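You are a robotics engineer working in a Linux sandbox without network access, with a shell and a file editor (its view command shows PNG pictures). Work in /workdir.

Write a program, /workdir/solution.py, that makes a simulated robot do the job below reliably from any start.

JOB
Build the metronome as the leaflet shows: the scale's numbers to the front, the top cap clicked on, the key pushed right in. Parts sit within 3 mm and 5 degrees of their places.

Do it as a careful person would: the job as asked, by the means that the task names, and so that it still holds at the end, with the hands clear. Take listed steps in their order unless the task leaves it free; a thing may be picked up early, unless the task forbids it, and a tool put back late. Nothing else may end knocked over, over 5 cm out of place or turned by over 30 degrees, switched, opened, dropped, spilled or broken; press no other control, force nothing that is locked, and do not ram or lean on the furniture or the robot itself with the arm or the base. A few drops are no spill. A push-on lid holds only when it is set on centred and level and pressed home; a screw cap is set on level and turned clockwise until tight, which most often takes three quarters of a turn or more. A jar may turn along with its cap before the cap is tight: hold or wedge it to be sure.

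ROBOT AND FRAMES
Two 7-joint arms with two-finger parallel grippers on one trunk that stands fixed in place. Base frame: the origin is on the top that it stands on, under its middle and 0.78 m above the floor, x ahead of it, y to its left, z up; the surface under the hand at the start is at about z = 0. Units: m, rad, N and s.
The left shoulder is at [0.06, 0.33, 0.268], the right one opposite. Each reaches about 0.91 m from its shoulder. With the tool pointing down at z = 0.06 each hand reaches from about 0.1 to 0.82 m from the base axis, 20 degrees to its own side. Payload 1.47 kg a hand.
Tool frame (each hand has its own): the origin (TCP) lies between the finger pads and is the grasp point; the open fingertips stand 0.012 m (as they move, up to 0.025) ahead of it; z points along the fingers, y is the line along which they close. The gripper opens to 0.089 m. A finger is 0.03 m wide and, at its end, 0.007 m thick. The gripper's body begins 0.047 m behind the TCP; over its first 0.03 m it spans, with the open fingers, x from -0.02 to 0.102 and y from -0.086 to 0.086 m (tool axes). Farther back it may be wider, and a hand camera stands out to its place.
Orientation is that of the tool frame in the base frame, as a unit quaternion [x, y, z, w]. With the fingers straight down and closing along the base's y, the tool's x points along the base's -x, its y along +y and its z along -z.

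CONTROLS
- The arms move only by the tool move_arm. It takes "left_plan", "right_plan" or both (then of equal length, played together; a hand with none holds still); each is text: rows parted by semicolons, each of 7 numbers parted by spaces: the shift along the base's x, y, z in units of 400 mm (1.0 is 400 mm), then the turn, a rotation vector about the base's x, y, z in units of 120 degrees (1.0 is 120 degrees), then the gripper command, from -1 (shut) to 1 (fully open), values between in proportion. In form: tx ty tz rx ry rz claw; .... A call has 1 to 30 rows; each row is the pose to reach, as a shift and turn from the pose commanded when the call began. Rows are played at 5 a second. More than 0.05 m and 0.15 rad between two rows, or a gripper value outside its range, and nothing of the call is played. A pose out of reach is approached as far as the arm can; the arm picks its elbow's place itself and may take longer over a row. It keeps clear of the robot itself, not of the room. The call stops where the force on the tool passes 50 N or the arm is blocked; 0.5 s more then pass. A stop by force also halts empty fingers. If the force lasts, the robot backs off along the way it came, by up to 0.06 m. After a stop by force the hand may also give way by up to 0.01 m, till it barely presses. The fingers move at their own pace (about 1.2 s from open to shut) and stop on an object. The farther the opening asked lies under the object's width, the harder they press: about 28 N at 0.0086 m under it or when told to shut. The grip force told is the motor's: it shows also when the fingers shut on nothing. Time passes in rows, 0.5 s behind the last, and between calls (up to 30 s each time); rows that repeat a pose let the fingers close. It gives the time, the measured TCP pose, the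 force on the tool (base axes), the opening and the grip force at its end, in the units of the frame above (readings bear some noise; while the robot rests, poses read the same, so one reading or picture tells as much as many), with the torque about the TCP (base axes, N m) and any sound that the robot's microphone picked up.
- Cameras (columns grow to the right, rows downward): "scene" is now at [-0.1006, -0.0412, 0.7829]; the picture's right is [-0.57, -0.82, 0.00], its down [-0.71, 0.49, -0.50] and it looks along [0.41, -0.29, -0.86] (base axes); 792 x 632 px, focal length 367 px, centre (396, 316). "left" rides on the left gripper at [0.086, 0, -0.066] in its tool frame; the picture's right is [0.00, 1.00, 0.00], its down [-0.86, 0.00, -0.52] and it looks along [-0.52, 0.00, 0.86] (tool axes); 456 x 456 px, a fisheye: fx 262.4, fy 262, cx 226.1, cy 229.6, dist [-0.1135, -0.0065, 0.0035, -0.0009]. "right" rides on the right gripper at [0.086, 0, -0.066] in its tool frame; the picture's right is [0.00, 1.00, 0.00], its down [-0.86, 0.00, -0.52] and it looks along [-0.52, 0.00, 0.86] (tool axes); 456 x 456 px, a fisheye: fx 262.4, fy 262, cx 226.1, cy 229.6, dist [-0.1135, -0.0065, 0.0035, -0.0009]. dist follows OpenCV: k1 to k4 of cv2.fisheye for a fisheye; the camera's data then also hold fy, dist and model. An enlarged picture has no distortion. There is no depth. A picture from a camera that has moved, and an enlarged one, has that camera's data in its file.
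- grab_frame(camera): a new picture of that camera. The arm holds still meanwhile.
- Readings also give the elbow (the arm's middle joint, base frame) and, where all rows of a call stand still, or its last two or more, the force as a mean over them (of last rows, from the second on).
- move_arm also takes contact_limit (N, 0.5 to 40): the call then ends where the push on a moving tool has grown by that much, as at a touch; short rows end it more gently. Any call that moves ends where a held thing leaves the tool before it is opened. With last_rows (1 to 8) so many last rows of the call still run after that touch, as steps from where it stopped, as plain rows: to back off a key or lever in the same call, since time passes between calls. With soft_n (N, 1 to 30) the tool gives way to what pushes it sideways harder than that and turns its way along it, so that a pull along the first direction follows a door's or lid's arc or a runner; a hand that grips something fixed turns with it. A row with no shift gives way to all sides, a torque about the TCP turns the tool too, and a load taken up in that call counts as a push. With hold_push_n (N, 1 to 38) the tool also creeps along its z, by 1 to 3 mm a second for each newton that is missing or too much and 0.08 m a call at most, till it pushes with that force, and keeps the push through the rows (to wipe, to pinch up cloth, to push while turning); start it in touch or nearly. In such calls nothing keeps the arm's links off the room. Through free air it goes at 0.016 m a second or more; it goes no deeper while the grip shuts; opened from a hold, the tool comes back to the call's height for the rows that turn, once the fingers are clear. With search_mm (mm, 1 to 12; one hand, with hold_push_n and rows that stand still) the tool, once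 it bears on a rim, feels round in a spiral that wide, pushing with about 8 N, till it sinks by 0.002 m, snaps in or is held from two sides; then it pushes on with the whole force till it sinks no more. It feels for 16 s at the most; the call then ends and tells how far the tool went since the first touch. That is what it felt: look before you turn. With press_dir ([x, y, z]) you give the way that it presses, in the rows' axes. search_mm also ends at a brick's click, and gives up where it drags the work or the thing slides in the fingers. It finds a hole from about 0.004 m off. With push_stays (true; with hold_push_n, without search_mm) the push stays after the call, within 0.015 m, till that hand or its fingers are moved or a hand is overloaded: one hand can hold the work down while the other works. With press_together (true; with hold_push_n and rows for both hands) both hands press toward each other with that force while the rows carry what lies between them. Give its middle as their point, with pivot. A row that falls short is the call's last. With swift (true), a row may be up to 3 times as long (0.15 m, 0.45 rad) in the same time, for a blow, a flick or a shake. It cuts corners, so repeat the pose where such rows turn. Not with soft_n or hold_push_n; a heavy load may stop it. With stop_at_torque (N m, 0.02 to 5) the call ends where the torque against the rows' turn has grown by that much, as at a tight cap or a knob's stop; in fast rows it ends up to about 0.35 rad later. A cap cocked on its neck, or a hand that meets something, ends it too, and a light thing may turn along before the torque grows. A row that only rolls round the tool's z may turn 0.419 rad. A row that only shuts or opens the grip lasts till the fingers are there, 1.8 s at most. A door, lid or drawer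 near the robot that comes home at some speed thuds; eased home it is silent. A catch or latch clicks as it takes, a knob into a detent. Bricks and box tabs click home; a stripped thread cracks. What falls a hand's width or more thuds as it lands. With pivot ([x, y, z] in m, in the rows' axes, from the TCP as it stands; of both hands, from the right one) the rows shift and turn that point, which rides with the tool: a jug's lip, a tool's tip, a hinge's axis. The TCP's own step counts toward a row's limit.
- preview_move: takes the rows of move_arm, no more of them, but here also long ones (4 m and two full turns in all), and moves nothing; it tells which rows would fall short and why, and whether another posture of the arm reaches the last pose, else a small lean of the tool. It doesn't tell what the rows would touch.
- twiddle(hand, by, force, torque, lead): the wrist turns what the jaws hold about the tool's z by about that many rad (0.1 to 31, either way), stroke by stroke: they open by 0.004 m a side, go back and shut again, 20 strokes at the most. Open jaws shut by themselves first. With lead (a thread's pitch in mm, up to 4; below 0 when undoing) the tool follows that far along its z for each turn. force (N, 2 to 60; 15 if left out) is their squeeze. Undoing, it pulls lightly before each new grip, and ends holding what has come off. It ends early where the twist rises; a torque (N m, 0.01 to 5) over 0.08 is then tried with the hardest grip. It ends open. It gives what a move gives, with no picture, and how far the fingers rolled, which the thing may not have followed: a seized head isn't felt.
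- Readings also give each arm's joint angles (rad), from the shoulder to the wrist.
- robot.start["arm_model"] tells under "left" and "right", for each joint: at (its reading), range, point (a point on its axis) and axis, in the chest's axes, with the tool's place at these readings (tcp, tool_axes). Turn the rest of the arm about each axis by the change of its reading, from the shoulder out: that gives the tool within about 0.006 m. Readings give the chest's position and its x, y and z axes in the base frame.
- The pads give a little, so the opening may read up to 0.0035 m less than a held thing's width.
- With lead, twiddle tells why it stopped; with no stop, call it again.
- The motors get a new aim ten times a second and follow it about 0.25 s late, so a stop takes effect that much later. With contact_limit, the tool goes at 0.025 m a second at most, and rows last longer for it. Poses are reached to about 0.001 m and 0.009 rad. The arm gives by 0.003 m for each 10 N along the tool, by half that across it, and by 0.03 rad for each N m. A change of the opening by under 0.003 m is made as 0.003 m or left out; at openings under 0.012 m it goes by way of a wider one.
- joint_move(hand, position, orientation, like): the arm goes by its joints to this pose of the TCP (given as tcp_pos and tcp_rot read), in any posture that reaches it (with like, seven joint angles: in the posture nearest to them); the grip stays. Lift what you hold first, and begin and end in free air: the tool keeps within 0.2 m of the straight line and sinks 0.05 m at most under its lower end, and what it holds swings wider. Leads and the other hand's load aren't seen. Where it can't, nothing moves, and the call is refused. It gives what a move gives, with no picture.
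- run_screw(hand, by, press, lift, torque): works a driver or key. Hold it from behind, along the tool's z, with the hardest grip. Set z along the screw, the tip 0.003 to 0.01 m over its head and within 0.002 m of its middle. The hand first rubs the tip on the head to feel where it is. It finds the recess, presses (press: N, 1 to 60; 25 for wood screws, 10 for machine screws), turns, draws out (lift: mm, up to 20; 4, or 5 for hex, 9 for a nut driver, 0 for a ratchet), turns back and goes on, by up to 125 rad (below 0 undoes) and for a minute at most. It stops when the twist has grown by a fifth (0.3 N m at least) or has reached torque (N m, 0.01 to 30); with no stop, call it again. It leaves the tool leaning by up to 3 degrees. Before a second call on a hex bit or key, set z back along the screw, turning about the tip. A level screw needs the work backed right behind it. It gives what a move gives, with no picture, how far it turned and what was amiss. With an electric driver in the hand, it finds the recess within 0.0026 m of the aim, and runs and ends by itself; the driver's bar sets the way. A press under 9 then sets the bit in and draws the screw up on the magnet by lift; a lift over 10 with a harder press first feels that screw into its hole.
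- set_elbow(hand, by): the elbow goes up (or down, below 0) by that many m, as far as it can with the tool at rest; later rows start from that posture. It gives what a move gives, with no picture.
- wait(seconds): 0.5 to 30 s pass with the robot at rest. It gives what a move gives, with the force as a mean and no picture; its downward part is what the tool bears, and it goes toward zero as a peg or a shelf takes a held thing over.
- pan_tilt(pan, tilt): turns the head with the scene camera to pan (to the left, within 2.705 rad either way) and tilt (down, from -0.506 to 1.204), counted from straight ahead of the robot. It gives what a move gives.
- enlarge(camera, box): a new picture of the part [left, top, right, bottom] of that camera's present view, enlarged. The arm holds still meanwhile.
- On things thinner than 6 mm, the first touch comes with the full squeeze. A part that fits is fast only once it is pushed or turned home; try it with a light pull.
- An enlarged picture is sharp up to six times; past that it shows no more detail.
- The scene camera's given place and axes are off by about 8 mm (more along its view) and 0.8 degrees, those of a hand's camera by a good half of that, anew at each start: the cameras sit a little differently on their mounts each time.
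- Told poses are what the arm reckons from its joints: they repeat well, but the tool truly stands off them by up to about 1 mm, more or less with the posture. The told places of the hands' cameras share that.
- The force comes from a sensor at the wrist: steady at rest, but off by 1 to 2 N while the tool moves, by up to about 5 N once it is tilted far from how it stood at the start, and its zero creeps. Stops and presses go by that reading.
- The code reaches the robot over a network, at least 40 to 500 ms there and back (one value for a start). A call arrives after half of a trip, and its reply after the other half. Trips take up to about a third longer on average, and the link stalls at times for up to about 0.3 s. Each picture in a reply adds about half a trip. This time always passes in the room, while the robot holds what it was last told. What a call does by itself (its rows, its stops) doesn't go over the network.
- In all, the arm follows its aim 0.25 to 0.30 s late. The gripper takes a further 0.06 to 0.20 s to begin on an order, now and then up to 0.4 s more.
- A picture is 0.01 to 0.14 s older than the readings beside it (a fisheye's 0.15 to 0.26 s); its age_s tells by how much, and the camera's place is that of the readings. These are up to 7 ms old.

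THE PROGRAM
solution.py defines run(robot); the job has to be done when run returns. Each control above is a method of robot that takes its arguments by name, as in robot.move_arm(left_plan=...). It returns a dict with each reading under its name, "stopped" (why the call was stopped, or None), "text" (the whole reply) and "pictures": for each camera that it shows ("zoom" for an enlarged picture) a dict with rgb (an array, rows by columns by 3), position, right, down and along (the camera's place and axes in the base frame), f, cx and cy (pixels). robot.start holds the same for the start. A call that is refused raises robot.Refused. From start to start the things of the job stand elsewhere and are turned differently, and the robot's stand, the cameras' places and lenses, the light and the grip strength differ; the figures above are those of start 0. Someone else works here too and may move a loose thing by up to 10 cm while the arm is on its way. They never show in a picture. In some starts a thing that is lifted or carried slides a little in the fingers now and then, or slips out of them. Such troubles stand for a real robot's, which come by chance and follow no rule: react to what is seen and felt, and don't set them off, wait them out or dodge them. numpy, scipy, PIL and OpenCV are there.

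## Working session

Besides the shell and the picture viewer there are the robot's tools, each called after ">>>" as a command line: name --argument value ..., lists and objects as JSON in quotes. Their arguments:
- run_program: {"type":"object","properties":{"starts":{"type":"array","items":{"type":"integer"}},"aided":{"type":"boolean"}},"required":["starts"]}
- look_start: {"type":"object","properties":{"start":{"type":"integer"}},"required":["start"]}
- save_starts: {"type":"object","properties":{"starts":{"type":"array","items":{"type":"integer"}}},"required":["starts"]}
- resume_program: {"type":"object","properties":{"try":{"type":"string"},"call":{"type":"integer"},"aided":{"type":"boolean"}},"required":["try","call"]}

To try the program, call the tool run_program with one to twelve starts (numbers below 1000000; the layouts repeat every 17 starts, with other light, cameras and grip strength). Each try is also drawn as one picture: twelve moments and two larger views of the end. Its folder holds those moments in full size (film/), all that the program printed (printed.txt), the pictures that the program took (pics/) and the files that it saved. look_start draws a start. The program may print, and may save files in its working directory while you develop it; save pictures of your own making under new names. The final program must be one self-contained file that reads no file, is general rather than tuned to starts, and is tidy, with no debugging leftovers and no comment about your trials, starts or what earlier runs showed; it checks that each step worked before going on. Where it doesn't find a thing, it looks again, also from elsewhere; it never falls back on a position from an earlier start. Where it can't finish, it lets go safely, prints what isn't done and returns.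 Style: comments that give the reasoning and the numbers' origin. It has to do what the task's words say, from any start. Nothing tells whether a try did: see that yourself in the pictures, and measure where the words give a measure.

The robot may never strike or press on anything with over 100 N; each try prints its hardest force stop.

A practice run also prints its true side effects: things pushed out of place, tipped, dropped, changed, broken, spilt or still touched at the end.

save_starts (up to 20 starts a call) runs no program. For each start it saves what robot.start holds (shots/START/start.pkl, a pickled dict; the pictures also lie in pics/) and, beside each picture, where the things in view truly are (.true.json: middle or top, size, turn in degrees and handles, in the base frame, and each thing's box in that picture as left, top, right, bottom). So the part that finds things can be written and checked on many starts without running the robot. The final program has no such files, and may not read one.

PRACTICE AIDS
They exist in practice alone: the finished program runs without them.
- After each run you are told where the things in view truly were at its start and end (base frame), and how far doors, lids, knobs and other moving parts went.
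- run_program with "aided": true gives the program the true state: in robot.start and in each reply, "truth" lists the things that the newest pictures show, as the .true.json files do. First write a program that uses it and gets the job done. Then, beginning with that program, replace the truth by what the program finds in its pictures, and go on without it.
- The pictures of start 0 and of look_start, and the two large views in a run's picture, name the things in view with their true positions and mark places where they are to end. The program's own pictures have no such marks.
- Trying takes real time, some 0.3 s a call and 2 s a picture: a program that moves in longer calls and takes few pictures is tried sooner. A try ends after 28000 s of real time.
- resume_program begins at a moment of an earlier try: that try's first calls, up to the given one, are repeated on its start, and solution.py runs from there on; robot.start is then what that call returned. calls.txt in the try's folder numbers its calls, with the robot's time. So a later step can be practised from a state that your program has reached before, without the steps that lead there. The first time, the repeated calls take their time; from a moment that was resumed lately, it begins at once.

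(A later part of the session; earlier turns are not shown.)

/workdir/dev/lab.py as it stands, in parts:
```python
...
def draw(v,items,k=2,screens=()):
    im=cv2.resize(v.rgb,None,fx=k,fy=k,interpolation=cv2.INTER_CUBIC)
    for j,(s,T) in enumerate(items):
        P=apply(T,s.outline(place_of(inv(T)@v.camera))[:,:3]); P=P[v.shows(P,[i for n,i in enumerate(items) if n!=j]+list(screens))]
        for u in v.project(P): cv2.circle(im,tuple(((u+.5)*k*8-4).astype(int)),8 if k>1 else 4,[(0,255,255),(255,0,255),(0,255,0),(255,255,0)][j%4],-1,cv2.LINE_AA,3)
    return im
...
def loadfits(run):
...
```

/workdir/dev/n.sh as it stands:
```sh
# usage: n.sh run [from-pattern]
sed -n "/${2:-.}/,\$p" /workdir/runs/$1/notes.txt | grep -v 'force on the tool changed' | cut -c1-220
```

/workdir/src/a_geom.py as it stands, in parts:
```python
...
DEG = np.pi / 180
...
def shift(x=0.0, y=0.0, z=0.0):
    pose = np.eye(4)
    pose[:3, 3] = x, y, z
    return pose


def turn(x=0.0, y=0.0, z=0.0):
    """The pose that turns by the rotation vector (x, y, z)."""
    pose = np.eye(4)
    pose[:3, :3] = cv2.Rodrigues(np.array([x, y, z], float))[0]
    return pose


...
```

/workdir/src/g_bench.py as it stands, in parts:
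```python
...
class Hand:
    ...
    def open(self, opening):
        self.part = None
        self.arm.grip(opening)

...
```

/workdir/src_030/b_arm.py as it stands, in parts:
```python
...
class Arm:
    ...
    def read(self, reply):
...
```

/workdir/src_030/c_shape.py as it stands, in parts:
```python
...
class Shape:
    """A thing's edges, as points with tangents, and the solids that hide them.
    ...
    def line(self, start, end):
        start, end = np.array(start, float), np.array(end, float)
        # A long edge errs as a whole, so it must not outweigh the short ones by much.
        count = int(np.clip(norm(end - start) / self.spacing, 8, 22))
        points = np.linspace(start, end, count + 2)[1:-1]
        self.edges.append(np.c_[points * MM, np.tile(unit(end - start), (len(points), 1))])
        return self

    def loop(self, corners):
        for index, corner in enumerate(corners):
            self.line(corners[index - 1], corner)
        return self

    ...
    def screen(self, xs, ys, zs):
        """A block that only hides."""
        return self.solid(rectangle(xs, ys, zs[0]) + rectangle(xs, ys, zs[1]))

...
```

```bash
cd /workdir && cat src/j_job.py; cat dev/logger.py dev/x_drop.py dev/x_slip.py
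```

```text
# ----------------------------------------------------------------------- job

GIVE = 0.4 * MM         # of the arm and the pads together, for each newton of push
PEGS = (14 * MM, 0)     # their middle on the plinth
PEG_PLAY = 2.2 * DEG    # how far the movement can turn on them, either way
ASIDES = np.array([(0, 0), (0, -2), (1.7, 1), (-1.7, 1), (1.7, -1), (-1.7, -1), (0, 2)]) * MM
TRIES = 12              # for each part


class Job:
    def __init__(self, robot):
        self.bench = Bench(robot)
        self.hand = Hand(robot, self.bench)
        self.arm = self.hand.arm
        self.helper = Helper(robot)
        self.eyes = Eyes(robot, self.bench, self.hand, self.helper)
        self.rod_thrown = False

    def over(self, part, tool):
        """The tool's pose, raised till the fingers are clear over the part and what stands by it."""
        top = max(other.corners()[:, 2].max() for other in self.bench.kit
                  if other is part or other.fitted and part.at_seat())
        return shift(z=max(top + 1.5 * CLEAR - apply(tool, hand_skin(0.018))[:, 2].min(), 0)) @ tool

    def grasp(self, part, grip):
        """Looks at the part from over it and again from around it, and shuts the fingers on it."""
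        hand, seated = self.hand, part.at_seat()
        self.arm.set_opening(max(grip.opening, 0.05))
        hand.travel(self.over(part, part.pose @ grip.pose))
        if not (part.astray or seated and part.slim):
            self.eyes.see(part)
        tool = part.pose @ grip.pose
        self.arm.set_opening(grip.opening)
        hand.slide(at_height(tool, self.arm.aim[2, 3]), rest=2)
        if not grip.low or seated:
            hand.slide(tool, 0.005, rest=1, contact_limit=5)
        elif hand.slide(shift(z=5 * MM) @ tool, 0.005, rest=1, contact_limit=5):
            if not hand.slide(shift(z=-1.5 * MM) @ tool, 0.5 * MM, contact_limit=2):
                hand.slide(at_height(self.arm.aim, self.arm.pose[2, 3] + 0.3 * MM))
        note("down", inv(tool) @ self.arm.pose, self.arm.force) if part.astray else None
        if norm(place_of(tool) - place_of(self.arm.pose)) > 2.5 * MM:
            raise Trouble("the fingers met something over the %s" % part.name)
        if not (part.astray or seated):
            self.eyes.see(part, part.look_alikes)
        hand.close_on(part, grip)

    def draw_out(self, part):
        """Draws a key that is part way in back, till it is clear of the case."""
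        if part.name == "key" and part.misfit(part.nose)[0] < 0.052:
            self.hand.slide_by(part.goal()[:3, 1] * (part.left_to_go() - 0.056), 0.002)

    def lift(self, part):
        """Lifts the part clear of the mat or its holder, even if it slides on the way."""
        hand = self.hand
        self.draw_out(part)
        if self.bench.in_holder(part, part.pose):
            hand.slide_by(0.055 * part.pose[:3, 2] * np.sign(part.pose[2, 2]), 0.006, rest=2)
        else:
            hand.slide_by((0, 0, 0.03 if part.astray else 0.012), 0.006, rest=2)
        self.eyes.see_held(must=not hand.grip.makeshift)
        part.astray = False

    def feel_for_hole(self, way, free):
        """Lets the arm's own search find a hole. That moves the aim, which the force then tells."""
        arm, aim = self.arm, self.arm.aim
        self.hand.play([aim] * 3, hold_push_n=5, search_mm=3, press_dir=way.tolist())
        if not arm.reply["stopped"]:
            arm.aim = moved_to(aim, place_of(arm.pose) + GIVE * (free - arm.force))

    def touches(self, part, goal, way, depth):
        """Moves the held part along way toward goal till it touches, and yields the force in free air.

        Where it stops on the hole's rim, depth short of goal, the scale or the rod
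        is slid about. That would drag at what stands by then, so the later parts
        are drawn back instead, and tried 2 mm aside.
        """
        hand, stick = self.hand, part.name in ("scale", "rod")
        slid = stick and not hand.grip.makeshift

        def short():
            return (apply(goal, part.nose) - apply(part.pose, part.nose)) @ way

        start, across = short(), np.array([goal[:3, 0], np.cross(way, goal[:3, 0])])
        for aside in ASIDES[:1 if slid else None] @ across * (0.45 if stick else 1):
            self.arm.trim()
            hand.slide(shift(*aside - short() * way) @ goal @ inv(hand.hold), 0.006, rest=1)
            free = self.arm.force
            # The end of the way is slow: a jolt of 20 mm a second would throw the scale or the rod over.
            if short() < 0.02 or hand.slide_by(way * (short() - 0.019), 0.004, contact_limit=3.5):
                hand.slide_by(way * (short() + 6 * MM), MM, contact_limit=3.5)
            note("left", short() / MM, "force", self.arm.force - free, "at", inv(goal) @ part.pose)
            if slid and abs(short() - depth) < 2.5 * MM:
                self.feel_for_hole(way, free)
                note("search", "at", inv(goal) @ part.pose)
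            yield free
            if abs(short() - depth) > 2.5 * MM:
                break
            hand.slide_by(-4 * MM * way, 0.002)
        hand.slide_by(way * (short() - start), 0.004)

    def level_key(self, key):
        """Lays the key's nose on the floor of the case's slot, to learn its height.

        The camera looks down on the key, and can't tell whether it has sagged.
        """
        hand, sill = self.hand, (0, 28 * MM, 0)
        for rise in (0, 4 * MM, -4 * MM, 8 * MM):
            outside, inside = (shift(z=rise) @ key.goal(short) @ inv(hand.hold) for short in (0.054, 0.035))
            hand.slide(outside, 0.006, rest=1)
            if hand.slide(inside, 0.002, rest=1, contact_limit=2.5):
                # The slot is 9 mm higher than the key is thick, and has the hole behind its middle.
                hand.slide_by((0, 0, -9 * MM), 0.6 * MM, contact_limit=2)
                sag = apply(key.pose - key.goal(), sill)[2] + 4.5 * MM
                note("sag", sag / MM, rise / MM, bool(self.arm.reply["stopped"]))
                # It swings about the pads, which are as far behind its middle as the sill is ahead.
                swing = turn(*key.pose[0, :3] * -sag / (2 * sill[1]))
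                hand.hold = hand.hold @ shift(y=-sill[1]) @ swing @ shift(*sill)
                hand.taken, key.pose = hand.hold, self.arm.pose @ hand.hold
                return
            hand.slide(outside, 0.006)
        raise Trouble("the key does not find the slot in the case")

    def set_down(self, part, place):
        """Lowers the held part onto the mat or into its holder."""
        into_holder = part.holder_shape and self.bench.in_holder(part, place)
        depth = part.holder_shape.corners[:, 2].max() if into_holder else 0
        for _ in range(4):
            self.hand.travel(shift(z=depth + 0.015) @ place @ inv(self.hand.hold))
            if into_holder:
                holder = Part("holder", part.holder_shape)
                holder.pose = shift(*place_of(place)) @ turn(z=yaw_of(place))
                self.eyes.line_up(part, shift(z=depth) @ place, holder)
                place = holder.pose
            else:
                self.eyes.see_held(must=False)
            for _ in self.touches(part, place, np.array([0, 0, -1.0]), depth):
                if not depth or part.pose[2, 3] - place[2, 3] < depth - 8 * MM:
                    return
        raise Trouble("the %s does not go into its holder" % part.name)

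    def insert(self, part):
        """Leads the held part into its seat and presses it. Returns whether it felt home."""
        for attempt in range(4 if part.slim else 3):
            mouth = part.goal(part.depth)
            self.hand.travel(mouth @ part.hover @ inv(self.hand.hold))
            self.eyes.line_up(part, mouth, part.base)
            goal = part.goal()
            if part.name == "key":
                self.level_key(part)
            if part.name == "weight":
                # It passes the scale's top 3.6 mm off; the rod's tip finds its hole from 2 mm.
                back = apply(inv(part.base.goal()) @ part.goal(part.depth), part.nose)[0] - 2.2 * MM
                goal = goal @ shift(-max(back, 0))
            for free in self.touches(part, goal, goal[:3, :3] @ part.way, part.depth):
                # A push fit bears on its rim even when it is rightly placed.
                if part.left_to_go() < part.depth + {"cap": 1, "key": attempt}.get(part.name, -1.5) * MM:
                    home = self.press(part, free)
                    # Far past its seat, it has gone down beside the hole. The key may have slid in the fingers.
                    if ((home or part.left_to_go() < min(3 * MM, part.depth - MM))
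                            and (part.left_to_go() > -5 * MM or part.name == "key")):
                        return home
            self.draw_out(part)
        raise Trouble("the %s does not go in" % part.name)

    def press(self, part, free):
        """Pushes the held part on in small steps. Returns whether it felt home.

        free is the force that was read in free air.
        """
        way = part.goal()[:3, :3] @ part.way

        def push_on(by):
            load = self.arm.force - free
            aside = load - way * (load @ way)
            if part.name == "key" and part.left_to_go() < part.depth - 3 * MM:
                # A quarter of the push, downward, keeps the movement from tipping on its pegs.
                # Past 2 mm of that, it would be the key that gives way in the fingers.
                sunk = apply(part.goal() - part.pose, part.nose)[2]
                aside[2] = np.clip(aside[2] + 0.25 * load @ way, -3 * (sunk < 2 * MM), 0.5)
            self.hand.slide_by(way * by + 0.4 * GIVE * aside, 0.8 * MM)
            push = (free - self.arm.force) @ way
            self.helper.push_back(push, self.arm.reply)
            profile.append("%.1f:%.0f%s" % (part.left_to_go() / MM, push, self.arm.reply.get("heard", "")))
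            return push

        profile = []
        self.arm.heard, felt, push, stalls, home = "", [], 0, 0, False
        part.presses += 1
        sliding = min(1 + 5 * part.presses, 30)
        for _ in range(30):
            left = part.left_to_go()
            felt.append((left, push))
            # At a stop, 4.5 N more move the hand by under a mm.
            firm = any(push - before > 4.5 and there - left < MM for there, before in felt)
            if part.name == "cap":
                most, home = min(10 + 9 * part.presses, 37), "snap" in self.arm.heard and push > 14
            elif part.name == "key":
                sliding = max(sliding, push) if left > 2.5 * MM else sliding
                most = min(sliding + 11 if left < part.depth - 4 * MM else 11 + 5 * part.presses, 37)
                home = left < 2.5 * MM and firm and push > sliding + 6
            else:
                most, home = 6, left < 2.5 * MM and push > 5
            stalls += push > most
            if home or stalls > 3 or left < -9 * MM:
                break
            push = push_on(min(1.5 * MM, GIVE * (most + 3 - push)))
        for _ in range(12):
            if push < 2.5:
                break
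            push = push_on(-GIVE * min(push - 1, 6))
        note("press", *profile, "force", self.arm.force - free, home, inv(part.goal()) @ part.pose)
        return home or "snap" in self.arm.heard

    def stance(self, part):
        """The pose in which a part with play in its seat is let go.

        The rod can't stand on its round foot: it leans by 1.9 degrees in its bush,
        which takes the weight 3.3 mm aside. The key's push will turn the movement
        on its pegs, and so take the bush 2 mm to the left. So the rod's foot is
        pushed there at once, and the rod is leaned to the right against that, at
        first also a little to the front, so that the weight passes the scale.
        """
        if part.name == "rod":
            turned = turn_about(apply(self.bench["plinth"].pose, (*PEGS, 0)), -PEG_PLAY)
            left = apply(inv(part.goal()), place_of(turned @ part.ideal()))[1] + MM
            return part.goal() @ shift(y=np.clip(left, MM, 3.5 * MM)) @ turn(1.4 * DEG, -0.35 * DEG)
        if part.name == "weight":
            return part.base.goal() @ turn(1.6 * DEG) @ part.seat
        return part.goal()

    def settle(self, part):
        """Brings the held part into its stance and loosens the fingers, so that it comes to rest between them."""
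        hand = self.hand
        if part.name in ("weight", "case"):
            hand.slide(at_height(self.arm.aim, self.arm.pose[2, 3] + MM))
        if part.name in ("rod", "weight"):
            self.eyes.see_held(must=False)
            if not part.at_seat():
                raise Trouble("the %s is beside its seat" % part.name)
        stance = self.stance(part)
        tool = at_height(stance @ inv(hand.hold), self.arm.pose[2, 3])
        hand.slide(tool, 0.6 * MM, rest=1)
        hand.slide_by(0.7 * (place_of(tool) - place_of(self.arm.pose)), rest=1)
        if part.name in ("weight", "case"):
            hand.slide_by((0, 0, -3 * MM), 0.4 * MM, contact_limit=2)
        note("settle", inv(stance) @ part.pose, self.arm.force)
        hand.open(hand.width + 3.5 * MM)
        hand.slide(self.arm.aim, rest=5)
        part.pose = stance
        if part.name == "weight":
            part.base.pose = stance @ inv(part.seat)

    def roll_key(self, key):
        """Turns the seated key toward the upright wing that the leaflet shows."""
        angles, key.roll = np.linspace(0, key.next_roll() - key.roll, 16), key.next_roll()
        self.hand.play([key.pose @ turn(y=angle) @ inv(key.pose) @ self.arm.aim for angle in angles])
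        note("rolled", key.roll / DEG, self.arm.force)

    def turn_movement(self):
        """Draws the movement round to its other stop by the held key, for a rod that leans to the left."""
        # The key first takes up 2 degrees of play in its hole, and is then set straight in that.
        for pivot, by in ((PEGS, 2 * PEG_PLAY + 2.5 * DEG), ((-4 * MM, -12 * MM), -2.5 * DEG)):
            pivot = apply(self.bench["plinth"].pose, (*pivot, 0))
            self.hand.play([turn_about(pivot, angle) @ self.arm.aim for angle in np.linspace(0, by, 16)])
            note("steer", by / DEG, self.arm.force)

    def let_go(self, part):
        self.hand.open(self.hand.grip.opening)
        self.hand.slide(self.over(part, self.arm.aim), rest=1)
        self.helper.withdraw()

    def fit_part(self, part):
        """Moves the part one step on: to a better place for taking it, into its seat, or home in it."""
        seated = part.at_seat()
        if part.name == "scale" and part.tumbled and not seated:
            self.eyes.read_scale(part)
        grip, part.pose, place = self.bench.plan(part)
        if not seated:
            part.roll = -grip.roll
        grip.rank += part.astray        # should it fail, another one is tried next
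        note("==", part.name, part.grips.index(grip), seated, place is not None and inv(self.bench.board) @ place)
        self.grasp(part, grip)
        if not seated:
            self.lift(part)
        if place is not None:
            self.set_down(part, place)
            self.let_go(part)
            if self.bench.in_holder(part, place):
                part.pose, part.last_held = place, None
            elif tilt_of(place) > DEG:
                part.pose, part.last_held = None, place
            return
        if part.name == "key":
            self.helper.set_against(self.bench["plinth"].pose)
        home = self.press(part, self.arm.force) if seated else self.insert(part)
        if part.name in ("scale", "rod", "weight", "case"):
            self.settle(part)
        else:
            if part.roll and home:
                self.roll_key(part)
            elif part.name == "key" and self.rod_thrown:
                self.helper.withdraw()
                self.turn_movement()
            part.pose = part.goal()
        self.let_go(part)
        for thing in self.eyes.inspect(part):
            if thing is part or thing.name in ("scale", "rod"):
                thing.fitted = thing.in_place()
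        note("off", part.name, part.off_centre() / MM)
        # A stop that was not felt clearly is felt for once more; the cap must be heard.
        if not home and (part.presses < 2 or part.name == "cap"):
            part.fitted = False
        if part.name == "rod" and part.presses < 3 and norm((part.pose - self.stance(part))[:3, 2]) > 1.5 * DEG:
            part.fitted = False
        if part.name == "weight" and part.presses < 4 and norm(part.off_centre()) > 2.3 * MM:
            part.fitted = False

    def free_hands(self):
        """Leaves what is held in its seat or where it was taken, and draws both hands off."""
        hand, part = self.hand, self.hand.part
        if part and not part.at_seat():
            self.set_down(part, hand.source)
        if part:
            self.let_go(part)
        elif self.bench.board is not None:
            hand.draw_off()
        self.helper.withdraw()

    def fit_all(self):
        """Fits the loose parts in their order. After any trouble, it looks at everything anew."""
        bench, trouble = self.bench, None
        while bench.loose():
            part = bench.loose()[0]
            part.tries += 1
            if part.tries > TRIES:
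                raise trouble or Trouble("the %s does not stay in its place" % part.name)
            try:
                if trouble:
                    self.free_hands()
                    self.eyes.survey([bench["plinth"], *bench.loose()])
                elif part.pose is None:
                    self.eyes.survey(bench.loose())
                if part.pose is None:
                    part.tries += 3
                    raise Trouble("the %s is not to be seen" % part.name)
                self.fit_part(part)
                trouble = None
            except Trouble as reason:
                note("TROUBLE", reason)
                print("Trying again: %s." % reason)
                trouble = reason

    def build(self):
        bench = self.bench
        self.helper.park()
        self.eyes.calibrate()
        self.helper.watch(bench.board)
        self.eyes.calibrate_side()
        self.fit_all()
        # A jolt may have thrown the rod over inside the case.
        for _ in range(2):
            off = bench["weight"].off_centre() if self.eyes.see_weight() else np.zeros(2)
            if norm(off) < 2.7 * MM or (abs(off[1]) if self.rod_thrown else off[1]) < 1.8 * MM:
                break
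            self.rod_thrown, bench["key"].fitted = off[1] > 0, False
            self.fit_all()
        self.hand.travel(hand_pose(apply(bench.board, (-0.02, -0.25, 0.28)), -60 * DEG))

    def give_up(self, reason):
        try:
            self.free_hands()
        except Trouble:
            # The part can't be taken back, so it is lowered on the spot.
            self.arm.move(shift(z=-0.3) @ self.arm.aim, 0.004, contact_limit=3)
            self.hand.open(self.arm.opening + 0.01)
            self.arm.move(shift(z=0.08) @ self.arm.aim, 0.005, contact_limit=8)
            self.helper.withdraw()
        print("Stopped: %s. Not fitted: %s." % (
            reason, ", ".join(part.name for part in self.bench.loose()) or "nothing"))


def run(robot):
    job = Job(robot)
    try:
        job.build()
        print("The metronome is built.")
    except Trouble as reason:
        job.give_up(reason)

# ---- development harness (not part of the final program)
import pickle as _pk, traceback as _tb, cv2 as _cv
class _Log:
    def __init__(s,r):
        s._r=r; s.Refused=r.Refused; s.start=r.start; s.log=[]; s._add('start',{},r.start)
    def _add(s,n,k,o):
        o=dict(o); o['pictures']={c:{**p,'rgb':_cv.imencode('.png',p['rgb'])[1]} for c,p in o.get('pictures',{}).items()}
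        s.log.append((n,k,o))
    def __getattr__(s,n):
        f=getattr(s._r,n)
        def g(**k):
            try: o=f(**k)
            except s._r.Refused as e:
                s.log.append((n,k,{'refused':str(e)})); raise
            s._add(n,k,o); return o
        return g
_run=run
def run(robot):
    global _LOG
    _LOG=r=_Log(robot)
    try: _run(r)
    except Exception: _tb.print_exc(file=__import__('sys').stdout)
    finally: _pk.dump(r.log,open('log.pkl','wb'))

def heard(arm):
    import re
    return re.findall(r'heard[^\n;]*',arm.reply['text'])
def _fmt(x):
    if isinstance(x,np.ndarray):
        if x.shape==(4,4): x=np.r_[place_of(x)/MM,turn_of(x)/DEG]
        return '['+' '.join('%.1f'%v for v in x.ravel())+']'
    return '%.2f'%x if isinstance(x,(float,np.floating)) else str(x)
def note(*a):
    open('notes.txt','a').write('%d '%(len(_LOG.log)-1)+' '.join(map(_fmt,a))+'\n')
_fit_pose=fit_pose; _FITS=[]; _look=Camera.look
def _lk(s,*a,**k):
    v=_look(s,*a,**k); v.call=len(_LOG.log)-1; v.opening=[(a.opening,a.pose) for a in s.arms]; return v
Camera.look=_lk
def fit_pose(views,shape,pose,spreads,screens=(),about=None,tries=0):
    r=_fit_pose(views,shape,pose,spreads,screens,about,tries)
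    nm=lambda s:getattr(s,'name',None)
    _FITS.append(dict(views=[(v.call,v.tool,v.mount,v.opening) for v in views],shape=nm(shape),pose=pose,spreads=spreads,screens=[(nm(s),p) for s,p in screens],about=about,tries=tries,out=r))
    _pk.dump(_FITS,open('fits.pkl','wb'))
    return r
for _n in [n for n in list(globals()) if n.endswith('_shape')]:
    def _w(f,n):
        def g(*a):
            s=f(*a); s.name=n[:-6]; return s
        return g
    globals()[_n]=_w(globals()[_n],_n)

# ---- practice only: opens the fingers on the way, to stand for a slip
_play=Arm.play; DROP={'left':None}
def _dropplay(s,poses,**o):
    poses=list(poses)
    if s.side=='right' and DROP['left'] is not None and not o:
        at=s.aim
        for i,p in enumerate(poses):
            DROP['left']-=norm(place_of(p)-place_of(at)); at=p
            if DROP['left']<0:
                DROP['left']=None; _play(s,poses[:i+1]); w=s.opening; note('DROP',s.pose)
                s.asked=w+0.006; _play(s,(poses[i+1:]+poses[-1:]*2)[:2]); _play(s,[shift(z=0.03)@s.aim,shift(z=0.06)@s.aim][:2*(w>0.01)]+[])
                s.asked=0; _play(s,[s.aim]*3); return 'the held thing left the tool'
    return _play(s,poses,**o)
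Arm.play=_dropplay
_rng=np.random.default_rng(); _close=Hand.close_on
_todo=list(_rng.choice(WHICH,HOWMANY,replace=False))
def _cl(s,part,grip):
    _close(s,part,grip); DROP['left']=None
    if part.name in _todo:
        _todo.remove(part.name); DROP['left']=_rng.uniform(0.035,{'scale':0.15,'key':0.17,'rod':0.22,'movement':0.15}.get(part.name,0.3))
Hand.close_on=_cl
```

```bash
cd /workdir && ls runs | tail -12; sh dev/n.sh 033_start6 | head -50; cat dev/mock.py; cat /tmp/p.py
```

```text
031_start1
031_start2
031_start3
031_start4
031_start5
031_start6
031_start7
032_start32
033_start1
033_start2
033_start6
033_start7
16 board [259.5 -310.3 8.1 0.0 0.0 0.2] miss 0.57 [60.0 69.0 65.9 65.4 65.8 73.0]
17 watch [0.8 -1.1 -0.4 2.3 0.2 1.6 -2.6] [-87.1 508.2 456.0]
18 side [2.1 4.4 8.9 -0.1 0.1 0.2] 0.56
20 find case [12.0 -174.6 -0.0 -0.1 -0.2 -6.0] 0.60
20 likely key [-49.5 -287.2 14.0 -0.0 1.0 -0.7] 0.56
20 find key [-49.5 -287.2 14.0 -0.0 1.0 -0.7] 1.00
20 likely movement [-3.3 0.2 16.0 -0.0 -0.0 0.1] 0.12
20 find cap [35.2 -300.3 -0.1 -0.1 -0.0 97.8] 0.53
20 find weight [-34.8 -307.9 -0.1 -0.0 -0.0 -0.2] 0.41
23 likely rod [41.9 204.8 -0.1 -1.6 0.7 0.0] 0.60
23 find rod [41.9 204.8 -0.1 -1.6 0.7 0.0] 1.00
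24 likely scale [46.7 134.7 0.1 -0.2 1.9 -0.8] 0.67
24 find scale [46.7 134.7 0.1 -0.2 1.9 -0.8] 1.00
24 likely movement [-2.7 0.2 16.0 0.0 -0.0 -0.0] 0.13
24 find movement [-25.7 134.0 -0.1 -0.0 -0.0 34.5] 0.63
24 find weight [26.1 243.8 -0.1 -0.0 -0.0 -0.2] 0.61
31 find cap [34.5 -299.5 -0.1 0.0 -0.1 9.2] 0.54
33 find cap [33.7 -298.1 -0.0 0.0 -0.0 9.9] 0.55
35 == movement 3 False False
38 see movement [0.4 0.6 -0.2 -0.1 -0.1 0.2] 0.81
41 see movement [0.3 0.3 -0.1 -0.0 -0.0 0.0] 0.80
44 held movement [-0.3 0.0 -0.0 0.0 -0.0 0.1] 0.77 0.78
47 held movement [0.1 0.2 -0.1 0.2 0.0 0.2] 0.79 0.79
47 base plinth [0.9 0.8 -0.1 -0.0 0.0 -0.0] 0.62
50 left -0.28 force [-0.6 -0.4 2.0] at [0.3 0.9 -0.3 0.1 -0.0 -0.1]
52 press -0.2:6 0.2:-0 force [0.0 0.1 -0.4] True [0.0 0.5 0.2 0.2 0.1 -0.1]
60 check plinth [-0.0 0.3 0.1 0.0 0.1 -0.0] 0.71
60 proud [0.6 0.1 0.4 -0.0 -0.3 -0.6] 0.64
60 check movement [0.6 0.1 0.0 -0.0 -0.1 -0.5] 0.65
60 off movement [0.6 0.1]
60 == scale 1 False False
62 see scale [0.6 0.0 0.0 0.0 0.1 0.5] 0.78
65 see scale [0.6 -0.0 -0.0 0.3 -0.0 0.3] 0.76
67 DROP [312.7 -175.0 188.8 -126.3 -126.3 2.9]
69 stop the held thing left the tool
69 TROUBLE the scale slipped out of the fingers
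74 find case [11.9 -174.7 -0.0 -0.1 -0.2 -6.0] 0.57
74 likely plinth [-0.2 -0.0 0.1 0.0 0.1 0.1] 0.48
74 find plinth [-0.2 -0.0 0.1 0.0 0.1 0.1] 1.00
74 likely key [-49.6 -290.7 14.0 0.0 1.7 -0.3] 0.62
74 find key [-49.6 -290.7 14.0 0.0 1.7 -0.3] 1.00
74 find cap [35.3 -300.1 -0.1 -0.1 -0.0 97.9] 0.53
77 likely rod [41.8 204.6 -0.1 -2.1 0.5 0.0] 0.49
77 find rod [41.8 204.6 -0.1 -2.1 0.5 0.0] 1.00
78 likely scale [46.8 134.5 0.0 0.8 0.2 0.1] 0.17
78 find weight [25.9 243.7 -0.1 -0.0 -0.0 -0.2] 0.64
82 likely scale [-3.8 1.6 44.1 -3.5 -1.2 0.1] 0.29
83 likely scale [47.1 134.4 -0.0 -0.4 -3.4 -0.1] 0.23
88 likely scale [-4.3 0.3 44.1 -0.5 0.0 -0.7] 0.15
88 find cap [35.0 -300.0 -0.1 -0.0 -0.1 97.9] 0.56
exec(open('/workdir/dev/lab.py').read())
import json,time
NAMES={'movement':'clockwork movement','weight':'sliding weight','case':'pyramid case','cap':'top cap','scale':'tempo scale','rod':'pendulum rod','key':'winding key'}
class Fake:
    def __init__(s,start=0):
        s.start=pickle.load(open(f'/workdir/shots/{start}/start.pkl','rb'))
    def preview_move(s,**k): return {'text':''}
def mkjob(start):
    j=Job(Fake(start)); T={}
    for f in glob.glob(f'/workdir/shots/{start}/pics/*.true.json'):
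        for t in json.load(open(f))['things']: T[t['name']]=t
    B=shift(0.259,round(T['winding key']['centre'][1]+0.291,2),0.008)
    j.bench.board=j.bench["plinth"].pose=B
    for p in j.bench.kit[1:]:
        t=T[NAMES[p.name]]
        p.pose=B@p.holder if p.holder is not None else shift(*t['centre'][:2],0.008)@turn(z=(t['yaw']+90)*DEG)
    a=j.arm; a.wy=-np.pi/2; a.pose=a.aim=hand_pose(apply(B,(0,0,0.3)),a.wy)
    a.wound_yaw=lambda:a.wy
    def play(poses,**o):
        for p in poses: a.wy=wrap(yaw_of(p),middle=a.wy); a.pose=a.aim=p
        a.opening=a.asked or a.opening; a.last=poses
    a.play=play; a.unfold=lambda:0
    return j
exec(open('/workdir/dev/mock.py').read())
rng=np.random.default_rng(int(sys.argv[1]))
for name in sys.argv[2:]:
  for k in range(5):
    j=mkjob(int(rng.integers(17))); b=j.bench; p=b[name]
    for q in b.kit[1:b.kit.index(p)]: q.fitted=True; q.pose=q.goal()
    while 1:
        rest=p.rests[-1-k%len(p.rests)] if name in('scale','rod','key') else p.rests[1+k%(len(p.rests)-1)]
        pose=b.board@shift(rng.uniform(-.07,.07),rng.uniform(.08,.25)*(-1 if name in('cap','key') else 1))@turn(z=rng.uniform(0,7))@rest
        if b.gap(apply(pose,p.shape.points()),0.01,p)>0: break
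    p.pose=pose; out=[]; t=time.time()
    try:
        for _ in range(4):
            g,p.pose,place=b.plan(p)
            if not p.at_seat(): p.roll=-g.roll
            j.hand.part=None; j.arm.asked=j.arm.opening=0.05; j.hand.travel(j.over(p,p.pose@g.pose))
            out.append('%s%d'%(np.round(g.kind[0]).astype(int),g.kind[1])+('L' if g.low else '')+' t%d'%(180-tilt_of(p.pose@g.pose)/DEG))
            j.arm.play([shift(z=0.03)@p.pose@g.pose]); h=j.hand; h.part,h.width,h.hold=p,g.width,inv(g.pose); j.arm.asked=g.width
            if place is None:
                h.travel(p.goal(p.depth)@p.hover@g.pose); out.append('seat')
                if p.roll: p.roll=p.next_roll(); p.pose=p.goal()
                if not p.roll: break
                continue
            h.travel(shift(z=0.04)@place@g.pose)
            out.append('->%s t%d/%d |'%((apply(inv(b.board)@place,p.middle)[:2]/MM).round(),tilt_of(place)/DEG,180-tilt_of(place@g.pose)/DEG))
            p.pose=place if tilt_of(place)>60*DEG or tilt_of(place)<DEG else shift(*apply(place,p.middle)[:2],0.008)@turn(z=yaw_of(place))
    except Trouble as e: out.append(str(e))
    print(name,(apply(inv(b.board)@pose,p.middle)[:2]/MM).round(),'t%d'%(tilt_of(pose)/DEG),*out,'%.0fs'%(time.time()-t),flush=True)
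```

```bash
cd /workdir && cat dev/lab.py; cat dev/ed.py; ls runs/033_start6 runs/033_start6/film; python - <<'E'
import json,glob
d=json.load(open(glob.glob('shots/6/pics/*scene.true.json')[0]))
for t in (d if isinstance(d,list) else d.get('things',d)): print(t)
E
```

```text
import sys,glob; sys.path.insert(0,'/workdir/dev')
from off import loadlog,picviews,sheet,CAMR,pickle
for _f in sorted(glob.glob('/workdir/src/[a-z]_*.py')): exec(compile(open(_f).read(),_f,'exec'))
np.set_printoptions(precision=2,suppress=True,linewidth=170)
TOLD=shift(0.08647,0.0010,-0.06563); TOLD[:3,:3]=CAMR
from types import SimpleNamespace as NS
def arms(o,tool): return [NS(opening=a,pose=b) for a,b in (o if isinstance(o,list) else [(o,tool)])]
def mkviews(run,mount=None,opening=0.089):
    return {k:View(p,camera_pose(p)@inv(TOLD),TOLD if mount is None else mount,arms(opening,camera_pose(p)@inv(TOLD))) for k,p in picviews(run).items()}
def six(T): return np.r_[place_of(T)/MM,turn_of(T)/DEG]
def draw(v,items,k=2,screens=()):
    im=cv2.resize(v.rgb,None,fx=k,fy=k,interpolation=cv2.INTER_CUBIC)
    for j,(s,T) in enumerate(items):
        P=apply(T,s.outline(place_of(inv(T)@v.camera))[:,:3]); P=P[v.shows(P,[i for n,i in enumerate(items) if n!=j]+list(screens))]
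        for u in v.project(P): cv2.circle(im,tuple(((u+.5)*k*8-4).astype(int)),8 if k>1 else 4,[(0,255,255),(255,0,255),(0,255,0),(255,255,0)][j%4],-1,cv2.LINE_AA,3)
    return im
def edge_report(shape,obs,reach=1.2,names=None):
    """obs: (view,pose,screens). Per edge: best displacement (mm) and radius change."""
    out=[]
    for i,e in enumerate(list(shape.edges)+list(shape.barrels)):
        s=Shape(); s.solids=shape.solids
        if isinstance(e,tuple): s.barrels=[e]; P=e[0][:,:3]; t=e[0][0,3:]; kind='barrel'
        else: s.edges=[e]; P=e[:,:3]; t=e[0,3:]; kind='line' if np.allclose(e[:,3:],t) else 'ring'
        c=P.mean(0); A=[];b=[];w=[]
        for v,T,sc in obs:
            m=v.match(s,T,reach*MM,sc)
            if not m: continue
            r=m.misses(T); J=[(m.misses(T@shift(*d))-r)/1e-4 for d in np.eye(3)*1e-4]
            p0=m.points.copy(); d=p0-c
            if kind=='barrel': d-=np.outer(d@t,t)
            m.points=p0+unit(d)*1e-4*(kind!='line'); J.append((m.misses(T)-r)/1e-4)
            A.append(np.array(J).T); b.append(-r/MM); w.append(m.trust**2/(1+(m.pixel/0.0003)**2))
        if not A: continue
        A=np.vstack(A);b=np.concatenate(b);w=np.concatenate(w);x=np.zeros(4)
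        if w.sum()<8: continue
        for _ in range(20):
            W=w/(1+((A@x-b)/0.2)**2); x=np.linalg.solve(A.T*W@A+np.eye(4)*0.3,A.T*W@b)
        print(i,kind,(c/MM).round(1),'xyz'[np.abs(t).argmax()] if kind!='ring' else 'r%.1f'%(norm(P[0]-c)/MM),x,'n%d'%w.sum(),'mad %.2f'%np.median(abs(A@x-b)))
def note(*a): print(*[six(x) if getattr(x,'shape',0)==(4,4) else x for x in a])
def loadfits(run):
    L=loadlog(run); F=pickle.load(open(glob.glob(f'/workdir/runs/{run}/fits.pkl')[0],'rb')); V={}; S={}
    def sh(n):
        if n not in S: S[n]=globals()[n+'_shape']()
        return S[n]
    for f in F:
        for c,tool,m,o in f['views']:
            if c not in V: V[c]=View(L[c][2]['pictures']['zoom'],tool,m,arms(o,tool)); V[c].call=c; V[c].opening=o
        f['call']=c; f['views']=[V[v[0]] for v in f['views']]; f['name']=f['shape']; f['shape']=sh(f['shape']); f['screens']=[(sh(n),p) for n,p in f['screens'] if n]
    return F
def refit(f,**k): return fit_pose(**{**{q:f[q] for q in('views','shape','pose','spreads','screens','about','tries')},**k})
import os
if os.path.exists('/tmp/m.png'): os.remove('/tmp/m.png')
def crop(v,P,half,n=300):
    u=v.project(np.array([P]))[0]; s=v.focal/norm(P-place_of(v.camera))*half
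    M=np.array([[2*s/n,0,u[0]-s],[0,2*s/n,u[1]-s]])
    return cv2.warpAffine(v.rgb,M,(n,n),flags=cv2.WARP_INVERSE_MAP|cv2.INTER_CUBIC)
import glob
def sub(key,*pairs):
    p=glob.glob(f'/workdir/src/{key}_*.py')[0]; s=open(p).read()
    for a,b in zip(pairs[::2],pairs[1::2]):
        assert s.count(a)==1,(s.count(a),a); s=s.replace(a,b)
    open(p,'w').write(s)
def between(key,a,b,new):
    p=glob.glob(f'/workdir/src/{key}_*.py')[0]; s=open(p).read()
    i=s.index(a); j=s.index(b,i+1) if b else len(s)
    open(p,'w').write(s[:i]+new+s[j:])
runs/033_start6:
calls.txt
film
film.png
fits.pkl
log.pkl
notes.txt
pics
printed.txt
solution.py

runs/033_start6/film:
00_0s.png
01_46s.png
02_76s.png
03_123s.png
04_181s.png
05_298s.png
06_414s.png
07_616s.png
08_913s.png
09_1236s.png
10_1376s.png
11_1605s.png
{'name': 'clockwork movement', 'centre': [0.233, -0.176, 0.028], 'size': [0.048, 0.052, 0.04], 'yaw': -55.0, 'tilt': 0, 'foot_top_z': [0.008, 0.048], 'box': [367, 354, 395, 381]}
{'name': 'tempo scale', 'centre': [0.309, -0.175, 0.083], 'size': [0.018, 0.004, 0.15], 'yaw': -90.0, 'tilt': 2, 'foot_top_z': [0.008, 0.158], 'box': [356, 310, 369, 344]}
{'name': 'pendulum rod', 'centre': [0.302, -0.103, 0.086], 'size': [0.01, 0.01, 0.155], 'yaw': -90.0, 'tilt': 2, 'foot_top_z': [0.008, 0.163], 'box': [329, 329, 342, 356]}
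{'name': 'sliding weight', 'centre': [0.285, -0.066, 0.016], 'size': [0.021, 0.021, 0.016], 'yaw': 147.0, 'tilt': 0, 'foot_top_z': [0.008, 0.024], 'box': [326, 367, 336, 377]}
{'name': 'pyramid case', 'centre': [0.272, -0.485, 0.1], 'size': [0.108, 0.108, 0.184], 'yaw': -96.0, 'tilt': 0, 'foot_top_z': [0.008, 0.192]}
{'name': 'winding key', 'centre': [0.212, -0.601, 0.022], 'size': [0.072, 0.005, 0.024], 'yaw': -90.0, 'tilt': 0, 'foot_top_z': [0.01, 0.034]}
{'name': 'top cap', 'centre': [0.294, -0.609, 0.022], 'size': [0.052, 0.053, 0.027], 'yaw': 99.0, 'tilt': 0, 'foot_top_z': [0.008, 0.035]}
{'name': 'rechargeable battery', 'centre': [0.54, 0.168, 0.547], 'size': [0.014, 0.05, 0.014], 'yaw': -50.0, 'tilt': 15, 'foot_top_z': [0.538, 0.556], 'box': [0, 129, 29, 145]}
{'name': 'mug', 'centre': [0.588, -0.119, 0.588], 'size': [0.117, 0.078, 0.095], 'yaw': -95.0, 'tilt': 0, 'foot_top_z': [0.54, 0.635], 'handles': [[0.584, -0.17, 0.594]], 'box': [146, 0, 249, 83]}
{'name': 'desk calculator seven button', 'centre': [0.546, -0.265, 0.561], 'handles': [[0.546, -0.265, 0.564]], 'moves': 'slides', 'axis': [0.0, 0.0, -1.0], 'now': -0.0, 'shut_open': [0.0, 0.003], 'box': [309, 39, 320, 47]}
{'name': 'desk calculator eight button', 'centre': [0.572, -0.26, 0.561], 'handles': [[0.572, -0.26, 0.564]], 'moves': 'slides', 'axis': [0.0, 0.0, -1.0], 'now': -0.0, 'shut_open': [0.0, 0.003], 'box': [300, 34, 311, 42]}
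{'name': 'desk calculator four button', 'centre': [0.551, -0.29, 0.561], 'handles': [[0.551, -0.29, 0.564]], 'moves': 'slides', 'axis': [0.0, 0.0, -1.0], 'now': -0.0, 'shut_open': [0.0, 0.003], 'box': [322, 35, 334, 43]}
{'name': 'silver bangle', 'centre': [0.28, -0.82, 0.006], 'size': [0.068, 0.065, 0.012], 'yaw': 0.0, 'tilt': 0, 'foot_top_z': [0.0, 0.012]}
{'name': 'desk calculator nine button', 'centre': [0.597, -0.255, 0.561], 'handles': [[0.597, -0.255, 0.564]], 'moves': 'slides', 'axis': [0.0, 0.0, -1.0], 'now': -0.0, 'shut_open': [0.0, 0.003], 'box': [291, 30, 302, 38]}
{'name': 'desk calculator', 'centre': [0.588, -0.275, 0.549], 'size': [0.115, 0.16, 0.018], 'yaw': 11.0, 'tilt': 0, 'foot_top_z': [0.54, 0.558], 'box': [253, 16, 369, 72]}
{'name': 'desk calculator five button', 'centre': [0.577, -0.285, 0.561], 'handles': [[0.577, -0.285, 0.564]], 'moves': 'slides', 'axis': [0.0, 0.0, -1.0], 'now': -0.0, 'shut_open': [0.0, 0.003], 'box': [313, 30, 324, 38]}
```

View /workdir/runs/033_start6/film.png

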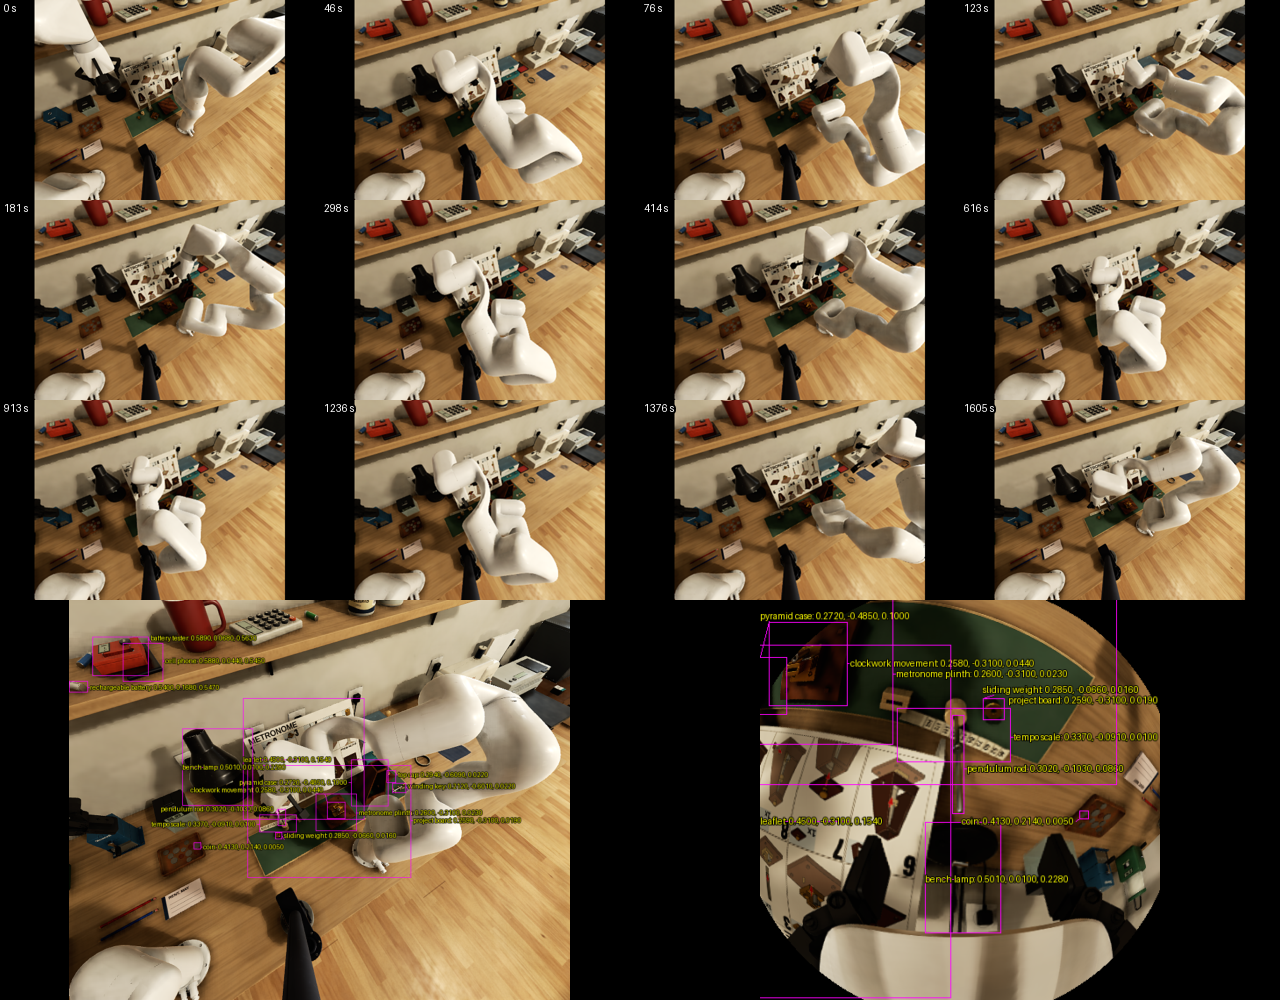

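```bash
cd /workdir && python - <<'E'
import json,glob
for s in range(17):
    T={}
    for f in glob.glob(f'shots/{s}/pics/*.true.json'):
        for t in json.load(open(f))['things']: T[t['name']]=t
    by=T['winding key']['centre'][1]+0.291
    out=[]
    for n,t in T.items():
        c=t['centre']
        if 'size' in t and c[0]>0.33 and c[2]<0.4 and abs(c[1]-by)<0.5:
            out.append('%s (%d,%d,%d) %s y%d t%d'%(n,(c[0]-0.259)*1000,(c[1]-by)*1000,c[2]*1000,[int(x*1000) for x in t['size']],t['yaw'],t['tilt']))
    if s in(0,1,2,6,9,12): print(s,round(by,3),'; '.join(out))
E
```

```text
0 -0.31 bench lamp (242,320,228) [170, 374, 456] y-90 t0
1 -0.31 bench lamp (242,320,228) [170, 374, 456] y-90 t0; leaflet (191,0,154) [420, 193, 307] y-90 t0
2 -0.36 bench lamp (242,320,228) [170, 374, 456] y-90 t0
6 -0.31 
9 -0.31 bench lamp (242,320,228) [170, 374, 456] y-90 t0
12 -0.31 bench lamp (242,320,228) [170, 374, 456] y-90 t0; leaflet (191,0,154) [420, 193, 307] y-90 t0
```

```bash
cd /workdir && cat > /tmp/g.py <<'E'
import glob,pickle,numpy as np,re
seen=set()
for d in sorted(glob.glob('runs/02[2-9]*')+glob.glob('runs/03*')):
    s=int(re.findall(r'start(\d+)',d)[0])%17
    if s in seen: continue
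    try: L=pickle.load(open(d+'/log.pkl','rb'))
    except Exception as e: continue
    T={}
    for n,k,o in L[:120]:
        tr=o.get('truth') or []
        if isinstance(tr,dict): tr=[t for v in tr.values() for t in (v['things'] if isinstance(v,dict) else v)]
        for t in tr: T.setdefault(t['name'],t)
    if 'project board' not in T: continue
    seen.add(s); by=T['project board']['centre'][1]; out=[]
    for n,t in T.items():
        if 'size' not in t: continue
        c=np.array(t['centre']); a=np.radians(t['yaw']); sx,sy,sz=t['size']
        hx=abs(np.cos(a))*sx/2+abs(np.sin(a))*sy/2; hy=abs(np.sin(a))*sx/2+abs(np.cos(a))*sy/2
        x,y=c[0]-0.259,c[1]-by
        if c[2]<0.4 and x-hx<0.24 and x+hx>-0.25 and abs(y)-hy<0.45 and (abs(x)>0.09 or abs(y)>0.35) and n not in('bench lamp','leaflet'):
            out.append('%s x%d..%d y%d..%d h%d'%(n,*(1000*np.array([x-hx,x+hx,y-hy,y+hy,t['foot_top_z'][1]]))))
    print(s,'; '.join(out))
E
python /tmp/g.py
```

```text
0 ultrasonic cleaner x126..311 y-450..-250 h120; charging pad x146..256 y75..185 h13; battery charger x135..250 y-164..-54 h33
11 ultrasonic cleaner x126..311 y-449..-249 h120; battery charger x135..250 y-164..-54 h33
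12 ultrasonic cleaner x126..311 y-450..-250 h120
13 ultrasonic cleaner x126..311 y-450..-250 h120
14 ultrasonic cleaner x126..311 y-450..-250 h120; battery charger x135..250 y-164..-54 h33
15 ultrasonic cleaner x126..311 y-450..-250 h120
16 ultrasonic cleaner x126..311 y-449..-249 h120
2 ultrasonic cleaner x126..311 y-449..-249 h120; charging pad x146..256 y74..184 h13
5 ultrasonic cleaner x126..311 y-450..-250 h120; battery charger x135..250 y-165..-55 h33
9 ultrasonic cleaner x126..311 y-450..-250 h120; charging pad x146..256 y75..185 h13; battery charger x135..250 y-164..-54 h33
1 ultrasonic cleaner x126..311 y-450..-250 h120
3 ultrasonic cleaner x126..311 y-450..-250 h120
4 ultrasonic cleaner x126..311 y-450..-250 h120
6 ultrasonic cleaner x126..311 y-450..-250 h120
7 ultrasonic cleaner x126..311 y-450..-250 h120; charging pad x146..256 y75..185 h13; battery charger x135..250 y-164..-54 h33
8 ultrasonic cleaner x126..311 y-450..-250 h120; battery charger x135..250 y-164..-54 h33
10 ultrasonic cleaner x126..311 y-450..-250 h120; charging pad x146..256 y75..185 h13; battery charger x135..250 y-164..-54 h33
```

```bash
cd /workdir && cat > /tmp/v.py <<'E'
exec(open('/workdir/dev/lab.py').read())
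F=loadfits('033_start6')
B=shift(.2595,-.3103,.0081)@turn(z=0.2*DEG)
V={v.call:v for f in F for v in f['views']}
print(sorted(V)[:60])
s=Shape(4).loop([(94.5,-210,-8),(94.5,210,-8),(287,210,299),(287,-210,299)]).line((90,215,48),(90,-215,48)).line((90,215,48),(90,215,-8)).line((90,215,48),(280,215,305))
s.screen((400,401),(0,1),(0,1))
ims=[cv2.resize(draw(V[c],[(s,B)],1),(620,620)) for c in (23,24)]
cv2.imwrite('/tmp/m.png',np.hstack(ims)[...,::-1])
E
python /tmp/v.py
```

```text
[5, 8, 10, 12, 14, 16, 18, 20, 22, 23, 24, 27, 29, 31, 33, 35, 38, 41, 44, 46, 47, 57, 60, 62, 65, 74, 76, 77, 78, 81, 82, 83, 85, 87, 88, 92, 93, 94, 96, 98, 100, 102, 116, 118, 119, 120, 123, 124, 125, 127, 129, 130, 134, 135, 136, 138, 140, 142, 144, 158]
```

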